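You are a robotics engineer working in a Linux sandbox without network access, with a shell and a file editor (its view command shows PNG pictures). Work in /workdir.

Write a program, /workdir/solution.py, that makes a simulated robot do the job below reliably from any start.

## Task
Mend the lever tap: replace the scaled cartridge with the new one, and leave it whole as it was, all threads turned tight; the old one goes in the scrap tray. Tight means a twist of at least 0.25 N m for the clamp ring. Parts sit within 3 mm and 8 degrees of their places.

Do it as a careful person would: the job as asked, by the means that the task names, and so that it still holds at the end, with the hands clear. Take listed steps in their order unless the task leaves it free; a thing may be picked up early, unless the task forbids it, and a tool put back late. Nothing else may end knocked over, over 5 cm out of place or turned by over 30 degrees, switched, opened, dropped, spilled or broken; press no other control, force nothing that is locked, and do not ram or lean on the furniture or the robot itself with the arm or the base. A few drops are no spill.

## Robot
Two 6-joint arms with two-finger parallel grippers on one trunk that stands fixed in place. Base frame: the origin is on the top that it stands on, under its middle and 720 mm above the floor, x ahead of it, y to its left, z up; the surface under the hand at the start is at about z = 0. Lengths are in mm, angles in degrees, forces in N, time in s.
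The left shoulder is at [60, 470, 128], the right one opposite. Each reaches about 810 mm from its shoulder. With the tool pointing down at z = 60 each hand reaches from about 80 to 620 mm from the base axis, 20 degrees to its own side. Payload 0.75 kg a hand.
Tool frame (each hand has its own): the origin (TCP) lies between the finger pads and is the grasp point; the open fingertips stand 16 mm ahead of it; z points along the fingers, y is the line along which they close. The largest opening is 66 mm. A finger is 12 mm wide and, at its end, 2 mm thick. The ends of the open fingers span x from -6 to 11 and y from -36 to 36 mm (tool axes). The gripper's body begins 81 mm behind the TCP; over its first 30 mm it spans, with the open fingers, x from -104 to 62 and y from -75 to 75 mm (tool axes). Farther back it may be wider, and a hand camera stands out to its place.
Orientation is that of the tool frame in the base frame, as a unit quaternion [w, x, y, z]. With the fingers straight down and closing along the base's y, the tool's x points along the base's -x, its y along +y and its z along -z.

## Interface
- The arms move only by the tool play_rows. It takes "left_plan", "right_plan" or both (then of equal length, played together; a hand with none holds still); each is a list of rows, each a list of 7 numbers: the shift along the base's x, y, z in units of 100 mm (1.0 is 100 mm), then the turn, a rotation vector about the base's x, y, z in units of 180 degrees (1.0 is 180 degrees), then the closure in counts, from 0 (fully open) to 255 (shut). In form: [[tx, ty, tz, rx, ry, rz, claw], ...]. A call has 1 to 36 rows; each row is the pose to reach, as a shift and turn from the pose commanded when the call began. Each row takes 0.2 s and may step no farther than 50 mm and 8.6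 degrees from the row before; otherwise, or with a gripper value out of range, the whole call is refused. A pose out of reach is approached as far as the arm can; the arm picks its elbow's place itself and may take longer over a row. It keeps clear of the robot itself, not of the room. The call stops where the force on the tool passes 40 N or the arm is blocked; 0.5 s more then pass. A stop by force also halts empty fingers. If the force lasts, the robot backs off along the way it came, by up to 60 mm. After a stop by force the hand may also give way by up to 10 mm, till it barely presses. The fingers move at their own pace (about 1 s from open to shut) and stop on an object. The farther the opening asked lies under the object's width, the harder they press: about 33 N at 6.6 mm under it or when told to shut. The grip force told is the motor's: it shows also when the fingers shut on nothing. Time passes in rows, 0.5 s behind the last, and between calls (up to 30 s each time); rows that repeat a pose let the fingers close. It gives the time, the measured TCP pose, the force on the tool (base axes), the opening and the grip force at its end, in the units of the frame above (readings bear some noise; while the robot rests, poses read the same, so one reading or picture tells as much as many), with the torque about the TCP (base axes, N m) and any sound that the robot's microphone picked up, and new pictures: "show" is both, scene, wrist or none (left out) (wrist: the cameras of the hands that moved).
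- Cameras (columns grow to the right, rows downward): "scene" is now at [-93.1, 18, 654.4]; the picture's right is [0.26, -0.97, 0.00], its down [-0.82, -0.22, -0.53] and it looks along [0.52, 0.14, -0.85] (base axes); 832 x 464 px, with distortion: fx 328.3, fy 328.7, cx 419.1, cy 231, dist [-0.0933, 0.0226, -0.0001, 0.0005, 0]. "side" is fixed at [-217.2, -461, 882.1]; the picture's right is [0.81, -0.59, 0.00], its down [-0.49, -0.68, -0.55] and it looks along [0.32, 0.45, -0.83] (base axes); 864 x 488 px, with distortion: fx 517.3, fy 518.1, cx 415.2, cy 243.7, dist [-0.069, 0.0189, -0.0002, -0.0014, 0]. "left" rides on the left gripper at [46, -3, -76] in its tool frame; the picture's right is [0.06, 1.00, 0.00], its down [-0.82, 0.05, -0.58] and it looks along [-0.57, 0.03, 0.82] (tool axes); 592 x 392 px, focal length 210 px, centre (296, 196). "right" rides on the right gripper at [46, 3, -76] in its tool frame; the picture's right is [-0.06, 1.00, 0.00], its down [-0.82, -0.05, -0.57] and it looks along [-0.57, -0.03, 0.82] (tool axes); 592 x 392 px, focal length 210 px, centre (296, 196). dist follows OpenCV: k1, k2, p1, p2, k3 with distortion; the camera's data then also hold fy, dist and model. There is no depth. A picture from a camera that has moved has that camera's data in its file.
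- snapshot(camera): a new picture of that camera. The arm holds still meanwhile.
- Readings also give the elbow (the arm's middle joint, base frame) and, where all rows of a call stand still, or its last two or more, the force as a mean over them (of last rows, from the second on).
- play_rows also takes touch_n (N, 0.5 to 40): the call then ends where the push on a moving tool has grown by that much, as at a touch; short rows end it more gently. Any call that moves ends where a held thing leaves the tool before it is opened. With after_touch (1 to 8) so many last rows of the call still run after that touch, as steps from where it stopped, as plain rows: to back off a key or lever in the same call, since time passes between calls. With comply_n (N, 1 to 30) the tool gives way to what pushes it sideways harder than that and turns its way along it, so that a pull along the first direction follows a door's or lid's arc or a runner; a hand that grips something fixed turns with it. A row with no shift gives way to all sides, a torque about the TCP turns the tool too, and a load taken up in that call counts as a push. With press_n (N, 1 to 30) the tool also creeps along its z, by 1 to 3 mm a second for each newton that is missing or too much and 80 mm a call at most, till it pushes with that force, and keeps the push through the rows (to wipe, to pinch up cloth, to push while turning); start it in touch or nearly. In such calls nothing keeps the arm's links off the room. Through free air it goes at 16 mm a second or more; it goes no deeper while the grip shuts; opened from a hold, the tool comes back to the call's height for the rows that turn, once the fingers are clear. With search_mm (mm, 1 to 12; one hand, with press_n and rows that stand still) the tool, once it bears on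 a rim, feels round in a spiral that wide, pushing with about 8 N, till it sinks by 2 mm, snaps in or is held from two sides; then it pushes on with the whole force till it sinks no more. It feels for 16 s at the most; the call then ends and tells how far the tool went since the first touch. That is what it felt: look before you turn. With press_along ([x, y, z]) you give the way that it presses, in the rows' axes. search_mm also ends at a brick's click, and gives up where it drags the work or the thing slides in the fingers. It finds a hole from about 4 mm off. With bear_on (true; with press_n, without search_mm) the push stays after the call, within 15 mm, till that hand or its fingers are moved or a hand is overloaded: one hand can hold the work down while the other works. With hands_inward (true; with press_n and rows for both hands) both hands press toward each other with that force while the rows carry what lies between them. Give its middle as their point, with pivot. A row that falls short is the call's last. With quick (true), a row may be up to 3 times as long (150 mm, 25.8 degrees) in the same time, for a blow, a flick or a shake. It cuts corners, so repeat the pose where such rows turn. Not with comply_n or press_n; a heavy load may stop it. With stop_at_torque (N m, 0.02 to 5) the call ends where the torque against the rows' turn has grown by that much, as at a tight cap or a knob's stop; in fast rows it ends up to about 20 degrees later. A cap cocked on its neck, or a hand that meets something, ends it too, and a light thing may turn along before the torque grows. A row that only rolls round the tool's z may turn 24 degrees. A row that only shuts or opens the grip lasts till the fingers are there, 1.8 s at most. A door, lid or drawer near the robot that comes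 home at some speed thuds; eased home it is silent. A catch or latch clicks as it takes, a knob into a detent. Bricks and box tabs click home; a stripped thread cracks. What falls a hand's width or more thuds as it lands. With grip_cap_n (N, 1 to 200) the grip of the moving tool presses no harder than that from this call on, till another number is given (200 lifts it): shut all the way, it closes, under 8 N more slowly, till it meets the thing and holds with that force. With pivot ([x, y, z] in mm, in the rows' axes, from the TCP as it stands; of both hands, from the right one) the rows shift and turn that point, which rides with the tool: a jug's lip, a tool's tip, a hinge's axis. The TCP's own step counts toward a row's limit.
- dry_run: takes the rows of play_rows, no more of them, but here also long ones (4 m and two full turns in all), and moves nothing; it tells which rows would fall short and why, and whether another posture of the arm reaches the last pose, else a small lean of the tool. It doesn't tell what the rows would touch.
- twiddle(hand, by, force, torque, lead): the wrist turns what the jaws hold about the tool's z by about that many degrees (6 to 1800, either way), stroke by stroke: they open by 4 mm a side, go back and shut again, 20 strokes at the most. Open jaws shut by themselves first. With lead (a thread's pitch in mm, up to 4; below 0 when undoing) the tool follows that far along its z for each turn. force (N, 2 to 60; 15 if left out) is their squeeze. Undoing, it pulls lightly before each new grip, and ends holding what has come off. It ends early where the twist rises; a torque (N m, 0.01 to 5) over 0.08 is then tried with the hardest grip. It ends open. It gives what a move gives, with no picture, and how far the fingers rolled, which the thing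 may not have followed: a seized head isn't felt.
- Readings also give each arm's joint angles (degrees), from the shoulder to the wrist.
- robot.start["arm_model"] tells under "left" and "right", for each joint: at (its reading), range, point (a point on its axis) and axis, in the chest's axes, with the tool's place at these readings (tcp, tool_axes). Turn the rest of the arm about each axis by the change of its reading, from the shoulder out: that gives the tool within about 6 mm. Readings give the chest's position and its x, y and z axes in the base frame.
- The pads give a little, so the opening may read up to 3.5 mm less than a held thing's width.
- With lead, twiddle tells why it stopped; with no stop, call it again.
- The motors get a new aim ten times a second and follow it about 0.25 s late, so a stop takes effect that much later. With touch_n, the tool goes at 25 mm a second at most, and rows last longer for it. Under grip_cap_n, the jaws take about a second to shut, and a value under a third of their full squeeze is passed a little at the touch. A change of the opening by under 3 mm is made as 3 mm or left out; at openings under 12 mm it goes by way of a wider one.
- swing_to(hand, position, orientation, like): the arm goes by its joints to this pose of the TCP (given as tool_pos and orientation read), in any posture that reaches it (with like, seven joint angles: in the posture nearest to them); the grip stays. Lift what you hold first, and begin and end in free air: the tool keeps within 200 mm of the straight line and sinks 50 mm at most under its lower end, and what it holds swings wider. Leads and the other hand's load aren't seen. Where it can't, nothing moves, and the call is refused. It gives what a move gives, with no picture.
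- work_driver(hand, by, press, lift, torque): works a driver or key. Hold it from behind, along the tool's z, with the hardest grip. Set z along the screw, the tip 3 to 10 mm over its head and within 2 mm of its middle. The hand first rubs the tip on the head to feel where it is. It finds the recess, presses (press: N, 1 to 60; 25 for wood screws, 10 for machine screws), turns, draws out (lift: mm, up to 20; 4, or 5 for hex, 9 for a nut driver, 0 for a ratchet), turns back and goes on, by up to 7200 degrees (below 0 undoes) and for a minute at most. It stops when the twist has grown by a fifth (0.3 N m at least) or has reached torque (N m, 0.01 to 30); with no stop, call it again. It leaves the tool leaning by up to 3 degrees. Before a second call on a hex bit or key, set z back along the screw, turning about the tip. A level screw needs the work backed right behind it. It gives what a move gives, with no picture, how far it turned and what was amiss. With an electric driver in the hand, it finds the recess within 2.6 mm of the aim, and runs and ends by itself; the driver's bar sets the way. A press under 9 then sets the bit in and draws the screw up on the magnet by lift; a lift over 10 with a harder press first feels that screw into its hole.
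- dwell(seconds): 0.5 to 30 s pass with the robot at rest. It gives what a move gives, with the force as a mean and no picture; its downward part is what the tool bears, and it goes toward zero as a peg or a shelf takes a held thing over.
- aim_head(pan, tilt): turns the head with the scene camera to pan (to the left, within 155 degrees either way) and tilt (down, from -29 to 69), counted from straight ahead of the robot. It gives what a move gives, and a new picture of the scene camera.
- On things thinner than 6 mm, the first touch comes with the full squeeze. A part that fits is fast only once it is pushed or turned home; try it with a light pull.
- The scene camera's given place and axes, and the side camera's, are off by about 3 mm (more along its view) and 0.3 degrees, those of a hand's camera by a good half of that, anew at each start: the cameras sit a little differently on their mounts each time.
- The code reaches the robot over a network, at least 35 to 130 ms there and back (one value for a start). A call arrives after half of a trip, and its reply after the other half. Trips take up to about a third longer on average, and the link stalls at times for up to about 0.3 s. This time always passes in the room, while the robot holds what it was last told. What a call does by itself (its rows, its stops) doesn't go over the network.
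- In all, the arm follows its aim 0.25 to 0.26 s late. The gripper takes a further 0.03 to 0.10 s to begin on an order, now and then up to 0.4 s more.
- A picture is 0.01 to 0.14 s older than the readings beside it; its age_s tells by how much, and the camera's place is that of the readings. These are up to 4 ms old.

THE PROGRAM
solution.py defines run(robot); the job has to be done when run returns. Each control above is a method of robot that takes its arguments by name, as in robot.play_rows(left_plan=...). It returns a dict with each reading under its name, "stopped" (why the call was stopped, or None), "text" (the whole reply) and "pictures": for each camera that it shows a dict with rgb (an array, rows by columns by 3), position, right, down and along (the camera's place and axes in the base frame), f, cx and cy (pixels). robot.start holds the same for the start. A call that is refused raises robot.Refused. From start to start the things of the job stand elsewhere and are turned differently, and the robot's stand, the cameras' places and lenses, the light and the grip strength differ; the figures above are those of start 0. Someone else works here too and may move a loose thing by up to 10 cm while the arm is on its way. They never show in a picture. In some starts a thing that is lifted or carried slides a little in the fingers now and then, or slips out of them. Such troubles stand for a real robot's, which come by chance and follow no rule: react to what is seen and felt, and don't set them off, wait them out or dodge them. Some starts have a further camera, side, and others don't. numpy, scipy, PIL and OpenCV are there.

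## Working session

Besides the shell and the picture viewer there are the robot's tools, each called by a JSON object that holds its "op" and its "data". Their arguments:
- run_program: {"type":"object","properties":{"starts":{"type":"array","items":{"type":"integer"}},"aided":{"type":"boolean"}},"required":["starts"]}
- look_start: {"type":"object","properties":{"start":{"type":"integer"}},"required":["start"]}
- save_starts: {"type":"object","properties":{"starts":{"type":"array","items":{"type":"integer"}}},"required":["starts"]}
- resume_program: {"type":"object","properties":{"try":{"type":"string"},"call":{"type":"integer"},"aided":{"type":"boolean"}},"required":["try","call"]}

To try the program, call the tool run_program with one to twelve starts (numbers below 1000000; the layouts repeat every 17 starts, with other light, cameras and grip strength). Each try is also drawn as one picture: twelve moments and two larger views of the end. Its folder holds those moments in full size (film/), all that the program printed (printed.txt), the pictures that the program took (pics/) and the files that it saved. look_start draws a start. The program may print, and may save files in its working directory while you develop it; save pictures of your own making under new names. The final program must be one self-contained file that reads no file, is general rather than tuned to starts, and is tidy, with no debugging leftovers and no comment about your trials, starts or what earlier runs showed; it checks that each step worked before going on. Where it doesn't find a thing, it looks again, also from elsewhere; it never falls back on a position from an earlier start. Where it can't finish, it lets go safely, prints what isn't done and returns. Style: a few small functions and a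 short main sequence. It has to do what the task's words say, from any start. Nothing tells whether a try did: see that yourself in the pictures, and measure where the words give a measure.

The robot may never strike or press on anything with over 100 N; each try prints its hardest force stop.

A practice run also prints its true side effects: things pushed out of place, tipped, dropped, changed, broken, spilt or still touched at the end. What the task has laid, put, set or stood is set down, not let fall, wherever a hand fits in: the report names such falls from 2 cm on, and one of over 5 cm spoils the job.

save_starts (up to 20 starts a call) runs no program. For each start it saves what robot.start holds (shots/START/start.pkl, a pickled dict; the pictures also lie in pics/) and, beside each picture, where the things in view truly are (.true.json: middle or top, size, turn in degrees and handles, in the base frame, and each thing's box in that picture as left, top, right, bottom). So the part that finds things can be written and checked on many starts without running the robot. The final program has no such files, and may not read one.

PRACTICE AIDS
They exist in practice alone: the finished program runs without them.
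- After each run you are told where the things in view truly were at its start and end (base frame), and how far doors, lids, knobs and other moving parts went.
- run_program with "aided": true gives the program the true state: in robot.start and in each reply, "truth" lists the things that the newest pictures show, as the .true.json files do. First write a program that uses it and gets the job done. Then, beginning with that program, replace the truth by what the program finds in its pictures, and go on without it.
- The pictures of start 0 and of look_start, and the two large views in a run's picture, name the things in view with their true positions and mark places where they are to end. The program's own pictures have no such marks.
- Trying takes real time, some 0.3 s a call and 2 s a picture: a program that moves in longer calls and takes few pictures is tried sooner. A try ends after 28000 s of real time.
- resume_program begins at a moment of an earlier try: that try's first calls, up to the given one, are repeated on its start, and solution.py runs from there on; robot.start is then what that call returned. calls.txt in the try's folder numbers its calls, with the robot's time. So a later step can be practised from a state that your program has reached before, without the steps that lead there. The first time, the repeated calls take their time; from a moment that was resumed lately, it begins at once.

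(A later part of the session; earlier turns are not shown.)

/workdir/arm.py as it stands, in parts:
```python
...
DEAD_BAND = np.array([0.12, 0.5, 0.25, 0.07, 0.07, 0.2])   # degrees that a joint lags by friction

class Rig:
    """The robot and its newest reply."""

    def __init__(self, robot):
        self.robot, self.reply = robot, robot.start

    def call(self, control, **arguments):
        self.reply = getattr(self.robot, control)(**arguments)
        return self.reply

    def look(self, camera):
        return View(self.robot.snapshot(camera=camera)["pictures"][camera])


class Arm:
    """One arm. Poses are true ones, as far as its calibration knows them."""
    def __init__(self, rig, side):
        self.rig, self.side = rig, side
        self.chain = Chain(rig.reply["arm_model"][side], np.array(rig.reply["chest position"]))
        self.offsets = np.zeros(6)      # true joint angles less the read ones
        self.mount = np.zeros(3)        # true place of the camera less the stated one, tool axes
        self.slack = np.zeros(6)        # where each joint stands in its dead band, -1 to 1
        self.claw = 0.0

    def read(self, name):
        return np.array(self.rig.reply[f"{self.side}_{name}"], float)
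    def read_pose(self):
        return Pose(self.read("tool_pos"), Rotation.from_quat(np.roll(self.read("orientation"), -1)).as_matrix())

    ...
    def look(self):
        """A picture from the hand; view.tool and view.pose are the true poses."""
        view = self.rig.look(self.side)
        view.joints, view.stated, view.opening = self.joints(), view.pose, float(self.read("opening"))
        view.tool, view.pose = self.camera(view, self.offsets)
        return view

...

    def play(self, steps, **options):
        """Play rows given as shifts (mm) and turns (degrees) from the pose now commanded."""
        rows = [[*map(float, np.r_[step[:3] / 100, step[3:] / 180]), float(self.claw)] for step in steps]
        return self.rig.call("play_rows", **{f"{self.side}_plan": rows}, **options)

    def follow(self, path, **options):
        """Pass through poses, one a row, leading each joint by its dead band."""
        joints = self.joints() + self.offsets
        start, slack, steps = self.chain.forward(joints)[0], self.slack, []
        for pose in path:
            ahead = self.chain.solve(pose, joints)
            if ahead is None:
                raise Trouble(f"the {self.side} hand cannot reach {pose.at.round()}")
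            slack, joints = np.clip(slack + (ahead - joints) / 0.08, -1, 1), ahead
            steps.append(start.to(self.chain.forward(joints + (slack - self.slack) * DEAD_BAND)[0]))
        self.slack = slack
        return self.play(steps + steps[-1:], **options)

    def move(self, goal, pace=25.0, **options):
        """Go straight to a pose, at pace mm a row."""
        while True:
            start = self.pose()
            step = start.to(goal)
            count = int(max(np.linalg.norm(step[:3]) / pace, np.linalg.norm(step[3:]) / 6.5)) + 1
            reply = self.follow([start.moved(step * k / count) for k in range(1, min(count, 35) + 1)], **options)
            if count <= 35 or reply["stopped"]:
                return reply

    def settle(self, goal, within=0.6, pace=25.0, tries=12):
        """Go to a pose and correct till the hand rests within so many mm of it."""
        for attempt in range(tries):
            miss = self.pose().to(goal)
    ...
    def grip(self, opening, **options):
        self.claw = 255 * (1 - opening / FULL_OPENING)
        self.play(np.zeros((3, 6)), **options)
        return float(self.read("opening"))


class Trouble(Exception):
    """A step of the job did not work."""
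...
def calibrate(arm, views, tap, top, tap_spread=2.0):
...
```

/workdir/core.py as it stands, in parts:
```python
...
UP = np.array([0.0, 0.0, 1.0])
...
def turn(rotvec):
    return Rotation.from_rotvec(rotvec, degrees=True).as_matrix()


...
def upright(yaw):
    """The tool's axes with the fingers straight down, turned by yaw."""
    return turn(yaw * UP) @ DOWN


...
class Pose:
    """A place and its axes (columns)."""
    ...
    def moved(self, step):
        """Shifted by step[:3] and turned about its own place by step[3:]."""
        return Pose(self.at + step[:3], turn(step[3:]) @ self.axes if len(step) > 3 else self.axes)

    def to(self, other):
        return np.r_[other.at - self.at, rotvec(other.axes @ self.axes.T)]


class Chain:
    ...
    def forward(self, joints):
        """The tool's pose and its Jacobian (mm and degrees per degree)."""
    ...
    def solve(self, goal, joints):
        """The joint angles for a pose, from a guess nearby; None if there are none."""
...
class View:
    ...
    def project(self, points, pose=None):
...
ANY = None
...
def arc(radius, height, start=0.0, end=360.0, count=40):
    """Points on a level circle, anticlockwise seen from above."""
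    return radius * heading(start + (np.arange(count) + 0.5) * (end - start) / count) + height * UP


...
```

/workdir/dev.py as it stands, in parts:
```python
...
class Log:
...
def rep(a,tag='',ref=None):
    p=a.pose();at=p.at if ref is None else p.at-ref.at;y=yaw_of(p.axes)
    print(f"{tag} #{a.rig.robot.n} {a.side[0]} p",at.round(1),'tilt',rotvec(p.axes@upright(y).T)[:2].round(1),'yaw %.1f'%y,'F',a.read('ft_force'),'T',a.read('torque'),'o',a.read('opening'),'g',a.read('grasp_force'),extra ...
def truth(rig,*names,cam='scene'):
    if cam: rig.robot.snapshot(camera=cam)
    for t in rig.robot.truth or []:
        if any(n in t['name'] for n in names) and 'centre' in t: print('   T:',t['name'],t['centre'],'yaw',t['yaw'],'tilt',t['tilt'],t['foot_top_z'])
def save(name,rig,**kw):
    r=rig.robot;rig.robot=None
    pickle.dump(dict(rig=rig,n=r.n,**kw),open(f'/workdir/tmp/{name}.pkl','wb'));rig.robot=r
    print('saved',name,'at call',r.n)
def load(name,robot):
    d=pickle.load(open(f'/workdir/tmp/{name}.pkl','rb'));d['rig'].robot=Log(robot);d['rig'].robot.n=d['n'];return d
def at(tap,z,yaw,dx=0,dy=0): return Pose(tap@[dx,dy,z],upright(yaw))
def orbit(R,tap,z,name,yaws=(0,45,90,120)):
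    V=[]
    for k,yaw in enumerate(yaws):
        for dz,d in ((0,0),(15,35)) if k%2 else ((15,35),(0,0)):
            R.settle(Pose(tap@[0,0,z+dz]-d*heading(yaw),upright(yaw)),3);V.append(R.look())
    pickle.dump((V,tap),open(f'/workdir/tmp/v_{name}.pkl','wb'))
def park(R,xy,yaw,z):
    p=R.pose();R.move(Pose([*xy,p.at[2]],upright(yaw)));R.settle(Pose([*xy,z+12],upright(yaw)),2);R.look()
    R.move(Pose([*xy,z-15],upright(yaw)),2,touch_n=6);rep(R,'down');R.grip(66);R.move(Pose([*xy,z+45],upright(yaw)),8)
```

```bash
cd /workdir; grep -rh "commanded pose" runs/*/printed.txt | cut -c1-900 | sort | uniq | head -8; head -5 runs/013_start6/calls.txt | cut -c1-400; grep -n "stopped" runs/013_start6/calls.txt | cut -c1-600 | head; python3 - <<'E'
import pickle
for s in range(6):
    d=pickle.load(open(f'/workdir/shots/{s}/start.pkl','rb'))
    print(d['left_tool_pos'],d['left_orientation'],d['right_tool_pos'],d['right_orientation'])
print(d.keys())
E
```

```text
   X: stopped in row 14 (right hand): the force on the tool changed by as much as was asked; the commanded pose now lies on the row's line, as far along as the tool got
   X: stopped in row 5 (right hand): the force on the tool changed by as much as was asked; the commanded pose now lies on the row's line, as far along as the tool got
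down #110 r p [ 101.4 -289.8   18.2] tilt [-0.3 -0.5] yaw 89.2 F [-1.7 -1.1 -0.7] T [ 0.09 -0.06 -0.07] o 47.4 g 32.7 stopped in row 8 (right hand): the force on the tool changed by as much as was asked; the commanded pose now lies on the row's line, as far along as the tool got
down #22 r p [  -7.4 -326.7   35.3] tilt [0.7 1. ] yaw 86.7 F [-3.  -0.5 -3.3] T [-0.02 -0.32 -0.22] o 12.2 g 33.3 stopped in row 3 (right hand): the force on the tool changed by as much as was asked; the commanded pose now lies on the row's line, as far along as the tool got
down #30 r p [ -50.  -239.3   23.1] tilt [-0.1  0. ] yaw 89.9 F [ 0.9 -0.5 -1.2] T [ 0.07  0.   -0.01] o 38.8 g 28.4 stopped in row 7 (right hand): the force on the tool changed by as much as was asked; the commanded pose now lies on the row's line, as far along as the tool got
down #78 r p [ 100.6 -288.5   18.7] tilt [-0.1 -0.1] yaw 89.6 F [-1.  -1.1  1.8] T [ 0.12 -0.16 -0.09] o 47.3 g 32.8 stopped in row 8 (right hand): the force on the tool changed by as much as was asked; the commanded pose now lies on the row's line, as far along as the tool got
1 3.0 s play_rows
2 5.2 s play_rows
3 5.3 s snapshot
4 6.5 s play_rows
5 6.6 s snapshot
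[282.6, 61.5, 302.4] [-0.005, 0.002, 1.0, 0.01] [274.8, -222.2, 304.2] [-0.006, -0.003, 1.0, -0.007]
[256.0, 135.9, 303.6] [-0.005, 0.002, 1.0, 0.009] [270.3, -101.8, 302.8] [-0.005, -0.002, 1.0, -0.009]
[316.3, 274.6, 304.5] [-0.007, 0.001, 1.0, 0.006] [300.4, -470.4, 324.4] [-0.008, 0.003, 1.0, 0.0]
[267.7, 109.7, 302.8] [-0.006, 0.003, 1.0, 0.009] [306.8, -175.1, 303.8] [-0.007, -0.003, 1.0, -0.007]
[300.3, 469.3, 325.9] [-0.008, 0.003, 1.0, 0.001] [276.8, -221.5, 331.5] [-0.007, -0.001, 1.0, -0.007]
[300.3, 470.8, 335.1] [-0.008, 0.001, 1.0, 0.0] [267.8, -232.1, 338.9] [-0.005, -0.002, 1.0, -0.005]
dict_keys(['stopped', 'text', 'time_s', 'left_tool_pos', 'left_orientation', 'left_ft_force', 'left_torque', 'left_opening', 'left_grasp_force', 'left_joint angles', 'left_elbow', 'right_tool_pos', 'right_orientation', 'right_ft_force', 'right_torque', 'right_opening', 'right_grasp_force', 'right_joint angles', 'right_elbow', 'chest position', 'chest axes', 'head pan, tilt', 'pictures', 'arm_model'])
```

```bash
cd /workdir; python3 - <<'E'
s=open('arm.py').read()
s=s.replace('''        self.claw = 0.0

    def read(self''','''        self.aim = -UP                  # the way that the tool is told to point
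        self.claw = 0.0

    def read(self''')
old=s[s.index('    def play(self'):s.index('    def move(self')]
new='''    def play(self, steps, **options):
        """Play rows given as shifts (mm) and turns (degrees) from the pose now commanded."""
        before, steps = self.read_pose(), np.array(steps, float)
        rows = np.c_[steps[:, :3] / 100, steps[:, 3:] / 180, np.full(len(steps), self.claw)]
        reply = self.rig.call("play_rows", **{f"{self.side}_plan": rows.tolist()}, **options)
        reached = np.linalg.norm(steps - before.to(self.read_pose()), axis=1).argmin() if reply["stopped"] else -1
        self.aim = turn(steps[reached, 3:]) @ self.aim
        return reply

    def follow(self, path, **options):
        """Pass through poses, one a row, leading each joint by its dead band."""
        read, rest = self.read_pose(), self.joints()
        told = self.chain.solve(read.moved(np.r_[0, 0, 0, np.degrees(np.cross(read.axes[:, 2], self.aim))]), rest)
        lag = (rest if told is None else told) - rest - self.offsets - self.slack * DEAD_BAND
        joints, steps = rest + self.offsets, []
        start = self.chain.forward(joints + lag + self.slack * DEAD_BAND)[0]
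        for pose in path:
            ahead = self.chain.solve(pose, joints)
            if ahead is None:
                raise Trouble(f"the {self.side} hand cannot reach {pose.at.round()}")
            self.slack, joints = np.clip(self.slack + (ahead - joints) / 0.08, -1, 1), ahead
            steps.append(start.to(self.chain.forward(joints + lag + self.slack * DEAD_BAND)[0]))
        return self.play(steps + steps[-1:], **options)

    def roll(self, angle, rise=0.0, pace=15.0, **options):
        """Turn the wrist alone, anticlockwise seen from above, while the hand rises."""
        count = int(abs(angle) / pace) + 1
        shares = np.r_[np.arange(1, count + 1) / count, 1.0]
        return self.play(shares[:, None] * np.r_[rise * UP, -angle * self.aim], **options)

'''
s=s.replace(old,new)
open('arm.py','w').write(s)
E
cat > solution.py <<'E'
import sys
sys.path.insert(0,'/workdir')
from dev import *
def run(robot):
    rig=Rig(Log(robot));L,R=Arm(rig,'left'),Arm(rig,'right')
    tap=Pose([[t['centre'] for t in robot.start['truth'] if 'dome' in t['name']][0][k]*(k<2) for k in range(3)])
    L.move(Pose([260,330,300],upright(0)))
    V=[]
    for z,yaw in ((225,0),(190,0),(190,45),(220,80)):
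        R.settle(at(tap,z,yaw),3);V.append(R.look())
    tap=calibrate(R,V,tap,[(arc(19.4,146,-60,240),ANY)]);print(tap.at)
    R.settle(at(tap,180,90,0,-4),1.5);R.settle(at(tap,140,90,0,-4),pace=8);rep(R,'handle',tap)
    R.grip(0);rep(R,'grip',tap)
    R.move(at(tap,190,90,0,-4),10);rep(R,'up',tap);truth(rig,'handle',cam='right')
    park(R,(-50,-240),90,18);truth(rig,'handle')
    R.move(Pose([50,-250,190],upright(90)))
    R.settle(at(tap,162,90,0,-4),1.5);R.settle(at(tap,121,90,0,-4),pace=8);rep(R,'dome',tap)
    R.grip(0);rep(R,'grip',tap)
    R.move(at(tap,175,90,0,-4),10);rep(R,'up',tap)
    park(R,(100,-290),90,18);truth(rig,'dome')
    R.move(Pose([100,-290,180],upright(90)))
    R.settle(at(tap,162,-60),1.);rep(R,'free',tap)
    for a in (120,-120,120,-120):
        R.roll(a,pace=8);rep(R,'roll',tap)
    print(R.aim)
    save('s1',rig,L=L,R=R,tap=tap)
    for a,r in ((120,0),(-120,0),(120,.5),(-120,1)):
        try: R.roll(a,r,pace=21);rep(R,'roll',tap)
        except robot.Refused as e: print(e)
E
```

```text
(no output)
```

{"op": "run_program", "data": {"starts": [6], "aided": true}}

```text
start 6: the program ran to its end; ended at 97 s after 57 calls; force stops 0; side effects: none; picture: runs/014_start6/film.png
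truly, at the start (base frame, mm): new cartridge middle [34.0, -182.0, 37.0], turned -104.0 degrees; dome cover middle [173.0, -20.0, 113.0], turned -90.0 degrees; tap handle middle [173.0, -57.0, 139.0], turned -90.0 degrees; tap scrap top [188.0, 240.0, 4.0], turned -90.0 degrees; lever tap leaflet middle [417.0, -98.0, 133.0], turned -96.0 degrees; scrap tray middle [188.0, 240.0, 14.0], turned -90.0 degrees
truly, at the end (base frame, mm): new cartridge middle [34.0, -182.0, 37.0], turned -104.0 degrees; clamp ring middle [173.0, -20.0, 106.0], turned -90.0 degrees; dome cover middle [98.0, -291.0, 10.0], turned -90.0 degrees; tap handle middle [-50.0, -270.0, 16.0], turned -90.0 degrees; scaled cartridge middle [173.0, -20.0, 104.0], turned -90.0 degrees; tap scrap top [188.0, 240.0, 4.0], turned -90.0 degrees; lever tap leaflet middle [417.0, -98.0, 133.0], turned -96.0 degrees; scrap tray middle [188.0, 240.0, 14.0], turned -90.0 degrees
  -4.4 140.5] tilt [-0.  -0.1] yaw 90.4 F [-0.6 -1.9  1. ] T [ 0.13  0.05 -0.09] o 66.0 g 0.2 
grip #18 r p [  0.5  -4.7 140.5] tilt [-0.  0.] yaw 90.4 F [-0.7  1.7  3.8] T [-0.14 -0.26 -0.12] o 40.0 g 32.9 
up #19 r p [  1.4  -4.5 184. ] tilt [-0.8  0.2] yaw 89.6 F [-0.2 -0.5 -5.7] T [ 0.07 -0.01  0.1 ] o 38.2 g 33.8 heard: pop
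   T: tap handle [174.0, -53.0, 179.0] yaw -91.0 tilt 1 [162.0, 195.0]
down #26 r p [ -49.9 -238.7   21.5] tilt [0.3 0. ] yaw 89.5 F [-1.   2.6 -2.6] T [ 0.09 -0.03 -0.03] o 38.2 g 32.5 stopped in row 7 (right hand): the force on the tool changed by as much as was asked; the commanded pose now lies on the row's line, as far along as the tool got
   T: tap handle [-50.0, -270.0, 16.0] yaw -90.0 tilt 0 [0.0, 32.0]
dome #36 r p [  0.5  -3.9 120.7] tilt [-0.  0.] yaw 90.2 F [-1.2 -4.1 -2.4] T [-0.12 -0.05 -0.1 ] o 66.0 g 0.2 
grip #37 r p [  0.5  -3.5 121.1] tilt [ 0.  -0.1] yaw 90.2 F [ 0.9 -2.7  0. ] T [ 0.1   0.01 -0.12] o 47.4 g 32.4 
up #38 r p [  0.1  -1.7 171.6] tilt [-0.4  0.2] yaw 90.0 F [ 0.4  0.7 -4.8] T [ 0.1  -0.08  0.07] o 47.4 g 32.4 heard: pop
down #42 r p [  99.8 -290.2   18.9] tilt [-0.3 -0.1] yaw 90.5 F [-0.9 -1.  -0.1] T [ 0.18 -0.07 -0.06] o 47.4 g 33.2 stopped in row 7 (right hand): the force on the tool changed by as much as was asked; the commanded pose now lies on the row's line, as far along as the tool got
   T: dome cover [98.0, -291.0, 10.0] yaw -90.0 tilt 0 [0.0, 19.0]
free #49 r p [ -0.3   0.1 161.8] tilt [ 0.  -0.2] yaw -60.2 F [ 2.4 13.   2. ] T [ 0.09  0.03 -0.08] o 66.0 g 0.1 
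roll #50 r p [  0.   -1.6 162.7] tilt [ 0.6 -0. ] yaw 59.8 F [0.5 6.4 0.5] T [ 0.08 -0.04 -0.07] o 66.0 g 0.0 
roll #51 r p [ -0.1  -4.  163.6] tilt [-0.1  0.2] yaw -59.3 F [ 0.5 -1.9 -2.3] T [-0.07  0.03  0.07] o 66.0 g 0.0 
roll #52 r p [  0.7  -1.2 164. ] tilt [ 0.8 -0.2] yaw 60.1 F [ 2.1 10.4  2.3] T [-0.11 -0.01 -0.08] o 66.0 g 0.0 
roll #53 r p [  0.6  -3.6 164.5] tilt [0.1 0. ] yaw -59.3 F [-2.2 -4.9 -2.7] T [0.1  0.   0.08] o 66.0 g 0.1 
[ 0.03  0.02 -1.  ]
saved s1 at call 53
roll #54 r p [  0.7  -1.7 164.3] tilt [ 0.8 -0.1] yaw 59.7 F [1.9 6.8 1. ] T [ 0.12  0.01 -0.09] o 66.0 g 0.1 
roll #55 r p [  1.2  -4.1 164.8] tilt [ 0.  -0.2] yaw -59.6 F [ 0.7 -1.6 -1.4] T [-0.13 -0.05  0.1 ] o 66.0 g 0.1 
roll #56 r p [  1.3  -1.5 164.9] tilt [ 0.9 -0.3] yaw 59.7 F [1.8 7.3 1.1] T [ 0.09 -0.04 -0.04] o 66.0 g 0.1 
roll #57 r p [  1.1  -3.4 167.1] tilt [ 0.3 -0.2] yaw -59.8 F [ 0.1  0.7 -1.6] T [-0.09 -0.03  0.11] o 66.0 g 0.0
```

```bash
cd /workdir; python3 - <<'E'
s=open('arm.py').read()
old=s[s.index('    def follow(self'):s.index('    def move(self')]
new='''    def lead(self, joints):
        """How far each joint has to be told beyond its aim, for friction and the camera's weight."""
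        tool, jacobian = self.chain.forward(joints)
        return self.slack * DEAD_BAND + np.cross(tool.axes[:, 0], UP) @ jacobian[3:] * DROOP

    def follow(self, path, **options):
        """Pass through poses, one a row."""
        read, joints, steps = self.read_pose(), self.joints() + self.offsets, []
        told = read.moved(np.r_[0, 0, 0, np.degrees(np.cross(read.axes[:, 2], self.aim))])
        lag = self.solve(told, joints) - joints - self.lead(joints)
        for pose in path:
            ahead = self.solve(pose, joints)
            self.slack, joints = np.clip(self.slack + (ahead - joints) / 0.08, -1, 1), ahead
            steps.append(told.to(self.chain.forward(joints + lag + self.lead(joints))[0]))
        return self.play(steps + steps[-1:], **options)

    def solve(self, pose, near):
        joints = self.chain.solve(pose, near)
        if joints is None:
            raise Trouble(f"the {self.side} hand cannot reach {pose.at.round()}")
        return joints

'''
s=s.replace(old,new)
s=s.replace('''

class Rig:''','''DROOP = np.array([0.0, 0.06, 0.07, 0.8, 0.45, 0.0])        # degrees that the camera's weight bends it


class Rig:''')
open('arm.py','w').write(s)
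E
cat > solution.py <<'E'
import sys
sys.path.insert(0,'/workdir')
from dev import *
def run(robot):
    d=load('s1',robot);rig,L,R,tap=d['rig'],d['L'],d['R'],d['tap']
    R.settle(at(tap,162,-60),1.);rep(R,'free',tap)
    for yaw in (0,60,120,0,-60,60,-60):
        R.move(Pose(R.pose().at,upright(yaw)));rep(R,'roll',tap)
    R.grip(54)
    z=121.5
    for k in range(20):
        R.move(at(tap,z,-60),pace=6)
        R.settle(at(tap,z,-60),1.0,pace=6)
        R.grip(0);p=R.pose();o=R.read('opening')
        R.move(Pose(p.at+.5*UP,upright(60)));p1=R.pose()
        z0=p1.at[2];z+=.5
        R.move(R.pose().moved(6*UP),2);print(k,(p.at-tap.at).round(1),o,(p1.at-tap.at).round(1),end=' ');rep(R,'pull',tap)
        if R.pose().at[2]>z0+3: break
        R.move(R.pose().moved(-3*UP),2)
        R.grip(54)
    truth(rig,'ring',cam='right')
    R.move(at(tap,180,60),5);rep(R,'up',tap);truth(rig,'ring','scaled',cam='right')
    R.move(Pose([200,-150,180],upright(60)))
    park(R,(210,-200),60,25);truth(rig,'ring')
    R.move(Pose([210,-200,190],upright(60)))
    orbit(R,tap,175,'old')
    R.move(Pose([150,-250,200],upright(60)))
    save('s2',rig,L=L,R=R,tap=tap)
E
```

```text
(no output)
```

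{"op": "resume_program", "data": {"try": "014_start6", "call": 53, "aided": true}}

```text
start 6: the program ran to its end; ended at 330 s after 129 calls; force stops 1, the hardest at 53 N; side effects: none; picture: runs/015_start6/film.png
truly, at the start (base frame, mm): new cartridge middle [34.0, -182.0, 37.0], turned -104.0 degrees; dome cover middle [173.0, -20.0, 113.0], turned -90.0 degrees; tap handle middle [173.0, -57.0, 139.0], turned -90.0 degrees; tap scrap top [188.0, 240.0, 4.0], turned -90.0 degrees; lever tap leaflet middle [417.0, -98.0, 133.0], turned -96.0 degrees; scrap tray middle [188.0, 240.0, 14.0], turned -90.0 degrees
truly, at the end (base frame, mm): new cartridge middle [34.0, -182.0, 37.0], turned -104.0 degrees; clamp ring middle [244.0, -204.0, 10.0], turned 29.0 degrees; dome cover middle [98.0, -291.0, 10.0], turned -90.0 degrees; tap handle middle [-50.0, -270.0, 16.0], turned -90.0 degrees; scaled cartridge middle [173.0, -21.0, 105.0], turned -89.0 degrees; tap scrap top [188.0, 240.0, 4.0], turned -90.0 degrees; scrap tray middle [188.0, 240.0, 14.0], turned -90.0 degrees; lever tap leaflet middle [417.0, -98.0, 133.0], turned -96.0 degrees
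l #66 r p [ -1.3  -2.5 161. ] tilt [0.1 0.5] yaw -59.5 F [-0.9 -4.2 -2.9] T [ 0.07 -0.07  0.1 ] o 66.0 g 0.0 
0 [  0.3   0.5 121. ] 35.4 [  0.3  -0.3 121.5] pull #74 r p [  0.3  -0.2 121.5] tilt [ 0.2 -0.2] yaw 60.1 F [  1.1   3.7 -10.9] T [ 0.3  -0.18 -0.14] o 35.4 g 33.2 
1 [  0.8  -0.2 120.9] 35.4 [  0.7   0.3 121.3] pull #82 r p [  0.7   0.3 121.3] tilt [-0.  -0.1] yaw 59.7 F [ -0.5  -1.7 -17.7] T [ 0.45 -0.27 -0.09] o 35.4 g 33.3 
2 [  0.5   0.1 123.4] 35.4 [  0.3  -0.2 123.8] pull #89 r p [  0.3  -0.1 123.8] tilt [ 0.1 -0.2] yaw 60.1 F [ -1.4  -3.5 -18.6] T [ 0.58 -0.22 -0.06] o 35.4 g 33.2 
3 [  0.3   0.3 123.5] 35.4 [  0.3  -0.5 123.8] pull #97 r p [  0.2  -0.4 123.8] tilt [-0.1 -0. ] yaw 59.9 F [ -1.7  -0.2 -14.3] T [ 0.35 -0.39 -0.11] o 35.4 g 32.2 
4 [  1.   -0.8 123.6] 35.4 [  0.8   0.6 123.6] pull #105 r p [  0.8   0.6 123.7] tilt [ 0.7 -0.1] yaw 60.1 F [  1.9   0.8 -17.6] T [ 0.62 -0.09  0.03] o 35.4 g 32.7 
5 [  0.7  -0.4 122.5] 35.2 [  0.7   0.3 123. ] pull #113 r p [  0.7   0.3 123. ] tilt [ 0.2 -0.2] yaw 60.4 F [  1.5   3.4 -13.5] T [ 0.6  -0.06  0.06] o 35.2 g 33.0 
6 [  0.4   0.1 124.2] 35.2 [  0.4  -0.3 124.7] pull #121 r p [  0.4  -0.3 124.7] tilt [ 0.2 -0. ] yaw 60.4 F [ -2.3  -4.  -18.1] T [ 0.6  -0.18 -0.09] o 35.2 g 32.8 
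7 [  0.4  -0.2 124.4] 35.2 [  0.4  -0.3 124.9] pull #130 r p [  0.3  -0.2 124.9] tilt [ 0.2 -0.2] yaw 60.3 F [ -0.2   2.6 -12.7] T [ 0.49 -0.12  0.  ] o 35.2 g 33.5 
8 [  0.7  -0.5 123.8] 35.2 [  0.7   0.4 124. ] pull #138 r p [  0.7   0.4 124. ] tilt [ 0.5 -0.3] yaw 60.3 F [  0.1  -0.5 -17. ] T [ 0.71 -0.06  0.08] o 35.2 g 32.7 
9 [  0.4   0.1 125.2] 35.2 [  0.3  -0.7 125.4] pull #146 r p [ -0.3  -1.4 128.6] tilt [-0.  -0.3] yaw 60.0 F [ 0.7  3.9 -6.8] T [ 0.28 -0.11  0.01] o 35.2 g 33.5 
   T: clamp ring [172.0, -21.0, 113.0] yaw 31.0 tilt 1 [103.0, 123.0]
up #148 r p [ -0.3  -1.2 176.2] tilt [-1.1  0.2] yaw 60.1 F [-0.6 -1.  -6.1] T [ 0.1  -0.1   0.01] o 35.2 g 33.3 
   T: clamp ring [173.0, -21.0, 161.0] yaw 31.0 tilt 2 [151.0, 172.0]
   T: scaled cartridge [173.0, -21.0, 105.0] yaw -89.0 tilt 2 [67.0, 142.0]
down #155 r p [ 235.4 -202.7   51.9] tilt [ 2.3 -2.9] yaw 58.2 F [ 0.6 -2.2 -2.5] T [ 0.03 -0.02 -0.05] o 35.2 g 33.0 stops so far: 1, the hardest at 53 N | stopped in row 5 (right hand): the force on the tool changed by as much as was asked; the commanded pose now lies on the row's line, as far along as the tool got
   T: clamp ring [244.0, -204.0, 10.0] yaw 29.0 tilt 0 [0.0, 20.0]
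saved s2 at call 182
```

```bash
cd /workdir; cut -c1-175 runs/015*/printed.txt | head -32
```

```text
free #59 r p [  0.    0.2 161.6] tilt [0.1 0.1] yaw -60.0 F [1.1 9.8 2.4] T [ 0.06 -0.09  0.05] o 66.0 g 0.1 
roll #60 r p [  0.7  -1.4 161.7] tilt [-0.4  0. ] yaw -0.3 F [2.6 6.5 2.6] T [-0.08  0.08 -0.07] o 66.0 g 0.0 
roll #61 r p [  0.6  -3.4 159.5] tilt [-0.3 -0.2] yaw 60.1 F [ 1.7 11.5  1. ] T [ 0.1   0.05 -0.06] o 66.0 g 0.1 
roll #62 r p [  2.4  -3.5 160.3] tilt [ 0.1 -0.3] yaw 120.3 F [ 1.7 11.2  0.9] T [-0.06 -0.06 -0.06] o 66.0 g 0.1 
roll #63 r p [ -0.5  -3.3 160.5] tilt [-0.1  0.7] yaw -0.3 F [-0.6 -5.6 -1.1] T [-0.03  0.07  0.08] o 66.0 g 0.2 
roll #64 r p [  1.4  -2.1 160.6] tilt [ 0.2 -0.2] yaw -59.7 F [ 0.9  4.2 -0.4] T [0.12 0.   0.07] o 66.0 g 0.0 
roll #65 r p [  1.2  -3.4 160.7] tilt [-0.2 -0.2] yaw 59.6 F [0.8 1.4 0.3] T [-0.05  0.07 -0.09] o 66.0 g 0.0 
roll #66 r p [ -1.3  -2.5 161. ] tilt [0.1 0.5] yaw -59.5 F [-0.9 -4.2 -2.9] T [ 0.07 -0.07  0.1 ] o 66.0 g 0.0 
0 [  0.3   0.5 121. ] 35.4 [  0.3  -0.3 121.5] pull #74 r p [  0.3  -0.2 121.5] tilt [ 0.2 -0.2] yaw 60.1 F [  1.1   3.7 -10.9] T [ 0.3  -0.18 -0.14] o 35.4 g 33.2 
1 [  0.8  -0.2 120.9] 35.4 [  0.7   0.3 121.3] pull #82 r p [  0.7   0.3 121.3] tilt [-0.  -0.1] yaw 59.7 F [ -0.5  -1.7 -17.7] T [ 0.45 -0.27 -0.09] o 35.4 g 33.3 
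2 [  0.5   0.1 123.4] 35.4 [  0.3  -0.2 123.8] pull #89 r p [  0.3  -0.1 123.8] tilt [ 0.1 -0.2] yaw 60.1 F [ -1.4  -3.5 -18.6] T [ 0.58 -0.22 -0.06] o 35.4 g 33.2 
3 [  0.3   0.3 123.5] 35.4 [  0.3  -0.5 123.8] pull #97 r p [  0.2  -0.4 123.8] tilt [-0.1 -0. ] yaw 59.9 F [ -1.7  -0.2 -14.3] T [ 0.35 -0.39 -0.11] o 35.4 g 32.2 
4 [  1.   -0.8 123.6] 35.4 [  0.8   0.6 123.6] pull #105 r p [  0.8   0.6 123.7] tilt [ 0.7 -0.1] yaw 60.1 F [  1.9   0.8 -17.6] T [ 0.62 -0.09  0.03] o 35.4 g 32.7 
5 [  0.7  -0.4 122.5] 35.2 [  0.7   0.3 123. ] pull #113 r p [  0.7   0.3 123. ] tilt [ 0.2 -0.2] yaw 60.4 F [  1.5   3.4 -13.5] T [ 0.6  -0.06  0.06] o 35.2 g 33.0 
6 [  0.4   0.1 124.2] 35.2 [  0.4  -0.3 124.7] pull #121 r p [  0.4  -0.3 124.7] tilt [ 0.2 -0. ] yaw 60.4 F [ -2.3  -4.  -18.1] T [ 0.6  -0.18 -0.09] o 35.2 g 32.8 
7 [  0.4  -0.2 124.4] 35.2 [  0.4  -0.3 124.9] pull #130 r p [  0.3  -0.2 124.9] tilt [ 0.2 -0.2] yaw 60.3 F [ -0.2   2.6 -12.7] T [ 0.49 -0.12  0.  ] o 35.2 g 33.5 
8 [  0.7  -0.5 123.8] 35.2 [  0.7   0.4 124. ] pull #138 r p [  0.7   0.4 124. ] tilt [ 0.5 -0.3] yaw 60.3 F [  0.1  -0.5 -17. ] T [ 0.71 -0.06  0.08] o 35.2 g 32.7 
9 [  0.4   0.1 125.2] 35.2 [  0.3  -0.7 125.4] pull #146 r p [ -0.3  -1.4 128.6] tilt [-0.  -0.3] yaw 60.0 F [ 0.7  3.9 -6.8] T [ 0.28 -0.11  0.01] o 35.2 g 33.5 
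   T: clamp ring [172.0, -21.0, 113.0] yaw 31.0 tilt 1 [103.0, 123.0]
up #148 r p [ -0.3  -1.2 176.2] tilt [-1.1  0.2] yaw 60.1 F [-0.6 -1.  -6.1] T [ 0.1  -0.1   0.01] o 35.2 g 33.3 
   T: clamp ring [173.0, -21.0, 161.0] yaw 31.0 tilt 2 [151.0, 172.0]
   T: scaled cartridge [173.0, -21.0, 105.0] yaw -89.0 tilt 2 [67.0, 142.0]
down #155 r p [ 235.4 -202.7   51.9] tilt [ 2.3 -2.9] yaw 58.2 F [ 0.6 -2.2 -2.5] T [ 0.03 -0.02 -0.05] o 35.2 g 33.0 stops so far: 1, the hardest at 53 N | stopped in row 5 (
   T: clamp ring [244.0, -204.0, 10.0] yaw 29.0 tilt 0 [0.0, 20.0]
saved s2 at call 182
```

```bash
cd /workdir; cat tools/mont.py; cat > tools/vm.py <<'E'
import sys,pickle;sys.path.insert(0,'/workdir')
from arm import *
# vm.py name out z half scale idx...
V,tap=pickle.load(open(f'/workdir/tmp/v_{sys.argv[1]}.pkl','rb'))
z,half,sc=float(sys.argv[3]),int(sys.argv[4]),float(sys.argv[5])
T=[]
for i in map(int,sys.argv[6:]):
    v=V[i];c=v.project(tap@[0,0,z])
    im=cv2.getRectSubPix(v.rgb,(2*half,2*half),tuple(map(float,c)))
    T.append(cv2.resize(im,None,fx=sc,fy=sc,interpolation=cv2.INTER_CUBIC))
cv2.imwrite(sys.argv[2],np.hstack(T).clip(0,255)[...,::-1].astype(np.uint8))
E
python3 tools/vm.py old tmp/m.png 112 70 3 0 3 5
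```

```text
import sys,cv2,numpy as np,os
# usage: mont.py out cols scale [crop=x0,y0,x1,y1] [flip] files...
out,cols,sc=sys.argv[1],int(sys.argv[2]),float(sys.argv[3])
fs=sys.argv[4:];crop=None;flip=False
if fs[0].startswith('crop='): crop=[int(v) for v in fs[0][5:].split(',')];fs=fs[1:]
if fs[0]=='flip': flip=True;fs=fs[1:]
ims=[]
for f in fs:
    im=cv2.imread(f)
    if crop: im=im[crop[1]:crop[3],crop[0]:crop[2]]
    if flip: im=im[::-1,::-1]
    im=cv2.resize(im,None,fx=sc,fy=sc,interpolation=cv2.INTER_CUBIC if sc>1 else cv2.INTER_AREA)
    cv2.putText(im,os.path.basename(f)[:-4],(3,14),0,.5,(255,0,255),1)
    ims.append(im)
h=max(i.shape[0] for i in ims);w=max(i.shape[1] for i in ims)
ims=[cv2.copyMakeBorder(i,0,h-i.shape[0],0,w-i.shape[1],0) for i in ims]
while len(ims)%cols: ims.append(np.zeros_like(ims[0]))
cv2.imwrite(out,np.vstack([np.hstack(ims[k:k+cols]) for k in range(0,len(ims),cols)]))
```

View /workdir/tmp/m.png

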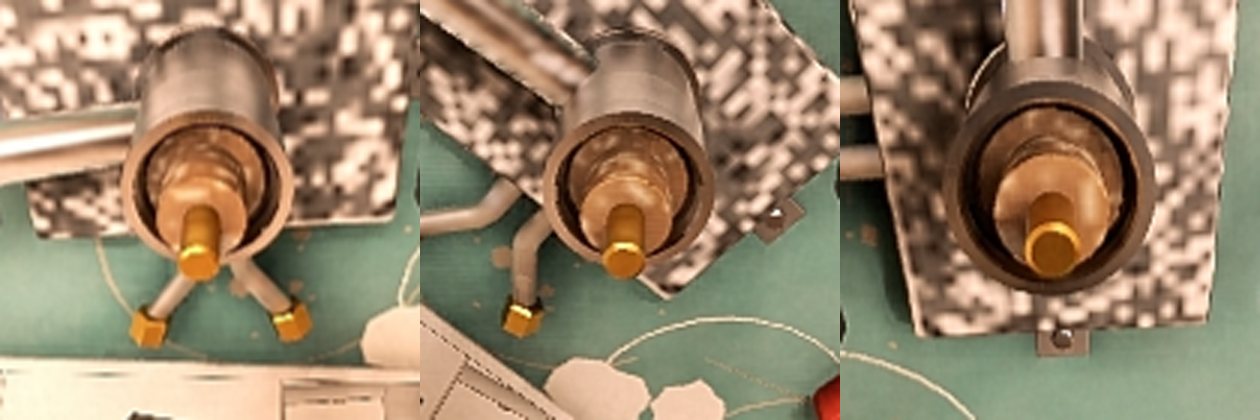

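```bash
cd /workdir; cat > solution.py <<'E'
import sys
sys.path.insert(0,'/workdir')
from dev import *
def run(robot):
    d=load('s2',robot);rig,L,R,tap=d['rig'],d['L'],d['R'],d['tap']
    R.move(Pose([220,-330,220],upright(30)))
    V=[]
    L.move(Pose([200,100,220],upright(0)))
    for z,yaw in ((195,0),(165,0),(165,-45),(190,-80)):
        L.settle(at(tap,z,yaw),3);rep(L,'view',tap);V.append(L.look())
    tapL=calibrate(L,V,tap,[(arc(24.25,103,0,360),ANY)]);print(tapL.at)
    L.settle(at(tapL,165,-90,0,4),1.5);L.settle(at(tapL,123,-90,0,4),pace=8);rep(L,'old',tapL)
    L.grip(0);rep(L,'grip',tapL)
    L.move(at(tapL,180,-90,0,4),5);rep(L,'up',tapL);truth(rig,'scaled',cam='left')
    L.move(Pose([188,240,180],upright(-90)));L.settle(Pose([188,240,75],upright(-90)),2);L.look()
    L.move(Pose([188,240,40],upright(-90)),2,touch_n=6);rep(L,'down');L.grip(50);L.move(Pose([188,240,140],upright(-90)),8);truth(rig,'scaled',cam='left')
    L.move(Pose([260,330,200],upright(0)))
    orbit(R,tap,150,'empty',(0,90))
    new=Pose([34,-182,0])
    R.move(Pose([100,-150,180],upright(90)))
    orbit(R,new,105,'new',(-60,0,60,120))
    R.settle(at(new,110,90,0,-4),1.5);R.settle(at(new,56,90,0,-4),pace=8);rep(R,'new',new)
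    R.grip(0);rep(R,'grip',new)
    R.move(at(new,185,90,0,-4),10);truth(rig,'new',cam='right')
    R.settle(at(tap,180,90,0,-4));rep(R,'over',tap);truth(rig,'new',cam='right')
    save('s3',rig,L=L,R=R,tap=tap)
    R.move(at(tap,110,90,0,-4),2,touch_n=6);rep(R,'in',tap);truth(rig,'new',cam='right')
E
```

```text
(no output)
```

{"op": "resume_program", "data": {"try": "015_start6", "call": 182, "aided": true}}

```text
start 6: the program ran to its end; ended at 433 s after 73 calls; force stops 1, the hardest at 53 N; side effects: tap cartridge is still touched; picture: runs/016_start6/film.png
truly, at the start (base frame, mm): new cartridge middle [34.0, -182.0, 37.0], turned -104.0 degrees; dome cover middle [173.0, -20.0, 113.0], turned -90.0 degrees; tap handle middle [173.0, -57.0, 139.0], turned -90.0 degrees; tap scrap top [188.0, 240.0, 4.0], turned -90.0 degrees; lever tap leaflet middle [417.0, -98.0, 133.0], turned -96.0 degrees; scrap tray middle [188.0, 240.0, 14.0], turned -90.0 degrees
truly, at the end (base frame, mm): new cartridge middle [172.0, -14.0, 140.0], turned -104.0 degrees; clamp ring middle [244.0, -204.0, 10.0], turned 29.0 degrees; dome cover middle [98.0, -291.0, 10.0], turned -90.0 degrees; tap handle middle [-50.0, -270.0, 16.0], turned -90.0 degrees; scaled cartridge middle [188.0, 231.0, 41.0], turned -89.0 degrees; tap scrap top [188.0, 240.0, 4.0], turned -90.0 degrees; scrap tray middle [188.0, 240.0, 14.0], turned -90.0 degrees; lever tap leaflet middle [417.0, -98.0, 133.0], turned -96.0 degrees
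] o 66.0 g 0.0 stops so far: 1, the hardest at 53 N
view #189 l p [ -0.4   2.5 164.6] tilt [ 0.1 -0.3] yaw -45.0 F [  2.6 -10.3   0.9] T [-0.05 -0.05  0.1 ] o 66.0 g 0.1 stops so far: 1, the hardest at 53 N
view #191 l p [  0.    0.4 191.2] tilt [ 0.1 -0.4] yaw -79.9 F [-3.  14.2 -4.8] T [-0.11  0.05  0.04] o 66.0 g 0.0 stops so far: 1, the hardest at 53 N
cal left [ 0.66  0.48 -1.22] 0.6083333333333333 [ 0.92  0.14  0.85 -3.26 -1.07  0.91  1.4  -0.54 -0.32  0.04] 0.7642045454545454 [-0.03 -0.1   0.15 -0.01  0.06 -0.22  0.13  1.11 -0.23  0.01] 0.77734375
[174.28 -15.13   0.  ]
old #196 l p [  0.4   4.5 122.4] tilt [0.4 0.2] yaw -89.9 F [-3.7 12.9 -3. ] T [-0.06 -0.1  -0.04] o 66.0 g 0.2 stops so far: 1, the hardest at 53 N
grip #197 l p [  0.8   3.8 122.6] tilt [0.3 0.2] yaw -89.7 F [-2.9 11.5 -0.5] T [-0.03 -0.11 -0.01] o 22.3 g 33.2 stops so far: 1, the hardest at 53 N
up #198 l p [  2.3   2.3 177.8] tilt [0.1 0. ] yaw -89.6 F [-0.7  3.1 -5.9] T [-0.05 -0.08  0.05] o 22.1 g 32.8 stops so far: 1, the hardest at 53 N
   T: scaled cartridge [175.0, -22.0, 159.0] yaw -88.0 tilt 1 [122.0, 197.0]
down #203 l p [188.1 240.5  58.7] tilt [-0.1  0.3] yaw -89.9 F [ 2.1 -1.1  1.3] T [0.09 0.04 0.03] o 22.1 g 33.3 stops so far: 1, the hardest at 53 N | stopped in row 11 (left hand): the force on the tool changed by as much as was asked; the commanded pose now lies on the row's line, as far along as the tool got
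   T: scaled cartridge [188.0, 231.0, 41.0] yaw -89.0 tilt 0 [4.0, 78.0]
new #246 r p [ 0.2 -3.8 55.2] tilt [-0.1  0. ] yaw 90.3 F [-0.8  2.5  3. ] T [-0.01 -0.05 -0.05] o 66.0 g 0.1 stops so far: 1, the hardest at 53 N
grip #247 r p [ 0.3 -4.8 54.5] tilt [-0.5 -0. ] yaw 90.3 F [ 1.7 -0.4  3.4] T [0.06 0.07 0.05] o 20.9 g 32.9 stops so far: 1, the hardest at 53 N
   T: new cartridge [32.0, -184.0, 169.0] yaw -104.0 tilt 0 [132.0, 206.0]
over #252 r p [  0.4  -3.9 180.1] tilt [ 0.  -0.2] yaw 89.6 F [-0.6 -6.9 -2.5] T [-0.08  0.08  0.09] o 20.9 g 33.1 stops so far: 1, the hardest at 53 N
   T: new cartridge [173.0, -16.0, 163.0] yaw -105.0 tilt 0 [126.0, 200.0]
saved s3 at call 253
in #254 r p [ -0.6  -2.5 157.3] tilt [-0.  -0.4] yaw 90.1 F [-1.5 -6.2 -3.4] T [0.05 0.08 0.09] o 20.9 g 33.3 stops so far: 1, the hardest at 53 N | stopped in row 16 (right hand): the force on the tool changed by as much as was asked; the commanded pose now lies on the row's line, as far along as the tool got
   T: new cartridge [172.0, -14.0, 140.0] yaw -104.0 tilt 1 [103.0, 177.0]
```

```bash
cd /workdir; python3 tools/vm.py empty tmp/m1.png 100 70 2.4 0 1 3; python3 tools/vm.py new tmp/m2.png 40 56 2.25 0 3 4 7; python3 -c "
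import cv2,numpy as np
a=cv2.imread('tmp/m1.png');b=cv2.imread('tmp/m2.png');w=min(a.shape[1],b.shape[1]);cv2.imwrite('tmp/m.png',np.vstack([a[:,:w],b[:,:w]]))"
```

```text
(no output)
```

View /workdir/tmp/m.png

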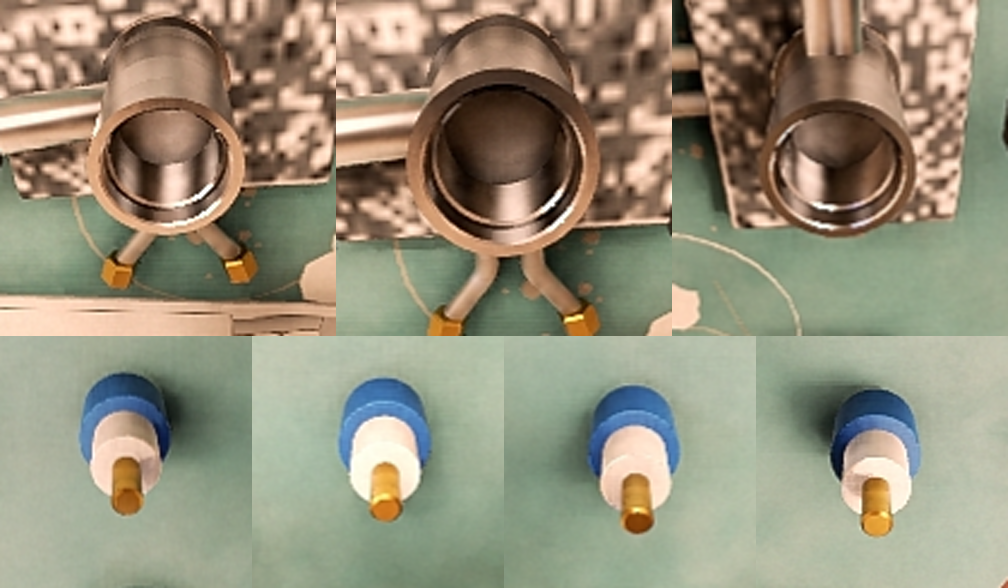

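```bash
cd /workdir; sed -i "s/    t=\[l for l in o\['text'\].split('\\\\n') if not l.startswith(KEYS) and l.strip()\]/    t=[l.replace('the force on the tool changed by as much as was asked','touch').split('; the commanded')[0] for l in o['text'].split('\\\\n') if not l.startswith(KEYS+('stops so',)) and l.strip()]/" dev.py; grep -n "t=\[" dev.py; cat > solution.py <<'E'
import sys
sys.path.insert(0,'/workdir')
from dev import *
def run(robot):
    d=load('s3',robot);rig,L,R,tap=d['rig'],d['L'],d['R'],d['tap']
    for dx,dy in ((0,0),(1.5,0),(0,-1.5),(-3,0),(0,3),(0,0)):
        print('==',dx,dy)
        R.settle(at(tap,166,90,dx,dy-8),pace=8);rep(R,'over',tap);truth(rig,'new',cam='right')
        R.move(at(tap,112,90,dx,dy-8),2,touch_n=6);rep(R,'in',tap)
        if R.pose().at[2]>126:
            R.play(np.zeros((3,6)),press_n=8,search_mm=5);rep(R,'search',tap)
        truth(rig,'new',cam='right')
        if (dx,dy)!=(0,0) or R.rig.robot.n<270: R.move(R.pose().moved(45*UP),6)
    R.grip(50);R.move(at(tap,190,90),8);truth(rig,'new',cam='right')
    ring=Pose([244,-200,0])
    R.move(at(ring,190,0))
    orbit(R,ring,70,'ring_t',(0,-60))
    save('s4',rig,L=L,R=R,tap=tap)
E
```

```text
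16:    t=[l.replace('the force on the tool changed by as much as was asked','touch').split('; the commanded')[0] for l in o['text'].split('\n') if not l.startswith(KEYS+('stops so',)) and l.strip()]
```

{"op": "resume_program", "data": {"try": "016_start6", "call": 253, "aided": true}}

```text
start 6: the program ran to its end; ended at 602 s after 77 calls; force stops 0; side effects: none; picture: runs/017_start6/film.png
truly, at the start (base frame, mm): new cartridge middle [34.0, -182.0, 37.0], turned -104.0 degrees; dome cover middle [173.0, -20.0, 113.0], turned -90.0 degrees; tap handle middle [173.0, -57.0, 139.0], turned -90.0 degrees; tap scrap top [188.0, 240.0, 4.0], turned -90.0 degrees; lever tap leaflet middle [417.0, -98.0, 133.0], turned -96.0 degrees; scrap tray middle [188.0, 240.0, 14.0], turned -90.0 degrees
truly, at the end (base frame, mm): new cartridge middle [173.0, -20.0, 104.0], turned -104.0 degrees; clamp ring middle [244.0, -204.0, 10.0], turned 29.0 degrees; dome cover middle [98.0, -291.0, 10.0], turned -90.0 degrees; tap handle middle [-50.0, -270.0, 16.0], turned -90.0 degrees; scaled cartridge middle [188.0, 231.0, 41.0], turned -89.0 degrees; tap scrap top [188.0, 240.0, 4.0], turned -90.0 degrees; lever tap leaflet middle [417.0, -98.0, 133.0], turned -96.0 degrees; scrap tray middle [188.0, 240.0, 14.0], turned -90.0 degrees
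dge [173.0, -20.0, 104.0] yaw -109.0 tilt 0 [67.0, 141.0]
in #290 r p [  0.3 -10.  150.1] tilt [-0.5  0.2] yaw 89.8 F [-2.5 -8.5 -3.2] T [ 0.1  -0.09 -0.02] o 0.0 g 23.9 stopped in row 11 (right hand): touch
search #291 r p [  3.2 -17.4 124.6] tilt [ 0.6 -0. ] yaw 89.8 F [0.5 1.9 3.4] T [-0.02  0.06  0.05] o 0.0 g 23.8 the right tool went since the first touch: [2.2, -9.0, -24.9] | stopped in row 3 (right hand): it sank and bears again, or is held from two sides
   T: new cartridge [173.0, -20.0, 104.0] yaw -108.0 tilt 0 [67.0, 141.0]
== -3 0
over #295 r p [ -3.   -7.9 165.8] tilt [-0.1 -0. ] yaw 89.9 F [ -2.6 -11.1  -3.6] T [ 0.09 -0.08 -0.06] o 0.0 g 24.2 
   T: new cartridge [173.0, -20.0, 104.0] yaw -108.0 tilt 0 [67.0, 141.0]
in #297 r p [ -2.8  -6.8 156.7] tilt [-0.  -0.1] yaw 90.0 F [-0.9 -4.2 -1.2] T [ 0.09 -0.1  -0.04] o 0.0 g 23.3 stopped in row 8 (right hand): touch
search #298 r p [ -4.1  -5.1 151.6] tilt [1.  0.3] yaw 91.0 F [-1.3  6.1 12.5] T [-0.08  0.13 -0.1 ] o 0.0 g 24.0 the right tool went since the first touch: [-1.4, 0.4, -5.2]
   T: new cartridge [174.0, -20.0, 105.0] yaw -109.0 tilt 2 [67.0, 142.0]
== 0 3
over #302 r p [  0.   -4.8 166.7] tilt [0.3 0.1] yaw 89.8 F [1.  1.8 3.4] T [ 0.08  0.   -0.02] o 0.0 g 23.5 
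   T: new cartridge [173.0, -20.0, 104.0] yaw -107.0 tilt 0 [67.0, 141.0]
in #304 r p [ -1.   -5.9 156.7] tilt [-0.2  0.2] yaw 90.0 F [-1.2 -4.5 -1.5] T [ 0.09 -0.08 -0.04] o 0.0 g 23.6 stopped in row 8 (right hand): touch
search #305 r p [ -1.2  -8.2 157.3] tilt [ 1.8 -0.4] yaw 90.5 F [ 1.8 13.5 11.1] T [-0.01  0.02 -0.09] o 0.0 g 23.5 the right tool went since the first touch: [-1.0, -3.2, 0.2]
   T: new cartridge [173.0, -21.0, 105.0] yaw -106.0 tilt 3 [67.0, 143.0]
== 0 0
over #311 r p [ -0.4  -8.  165.3] tilt [-0.1 -0. ] yaw 90.2 F [ 0.7  2.6 -2.6] T [-0.11  0.08  0.06] o 0.0 g 24.1 
   T: new cartridge [173.0, -20.0, 104.0] yaw -106.0 tilt 0 [67.0, 141.0]
in #313 r p [  0.2  -6.9 165.2] tilt [ 0.4 -0.2] yaw 90.2 F [2.2 6.  1.7] T [-0.1   0.1  -0.01] o 0.0 g 24.1 stopped in row 3 (right hand): touch
search #314 r p [  0.   -9.5 146.5] tilt [ 1.5 -0.5] yaw 90.1 F [1.4 3.8 1.4] T [-0.14  0.05  0.01] o 0.0 g 23.6 the right tool went since the first touch: [-0.2, -2.8, -9.7] | stopped in row 3 (right hand): it sank and bears again, or is held from two sides
   T: new cartridge [173.0, -19.0, 104.0] yaw -106.0 tilt 0 [67.0, 141.0]
   T: new cartridge [173.0, -20.0, 104.0] yaw -104.0 tilt 0 [67.0, 141.0]
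saved s4 at call 330
```

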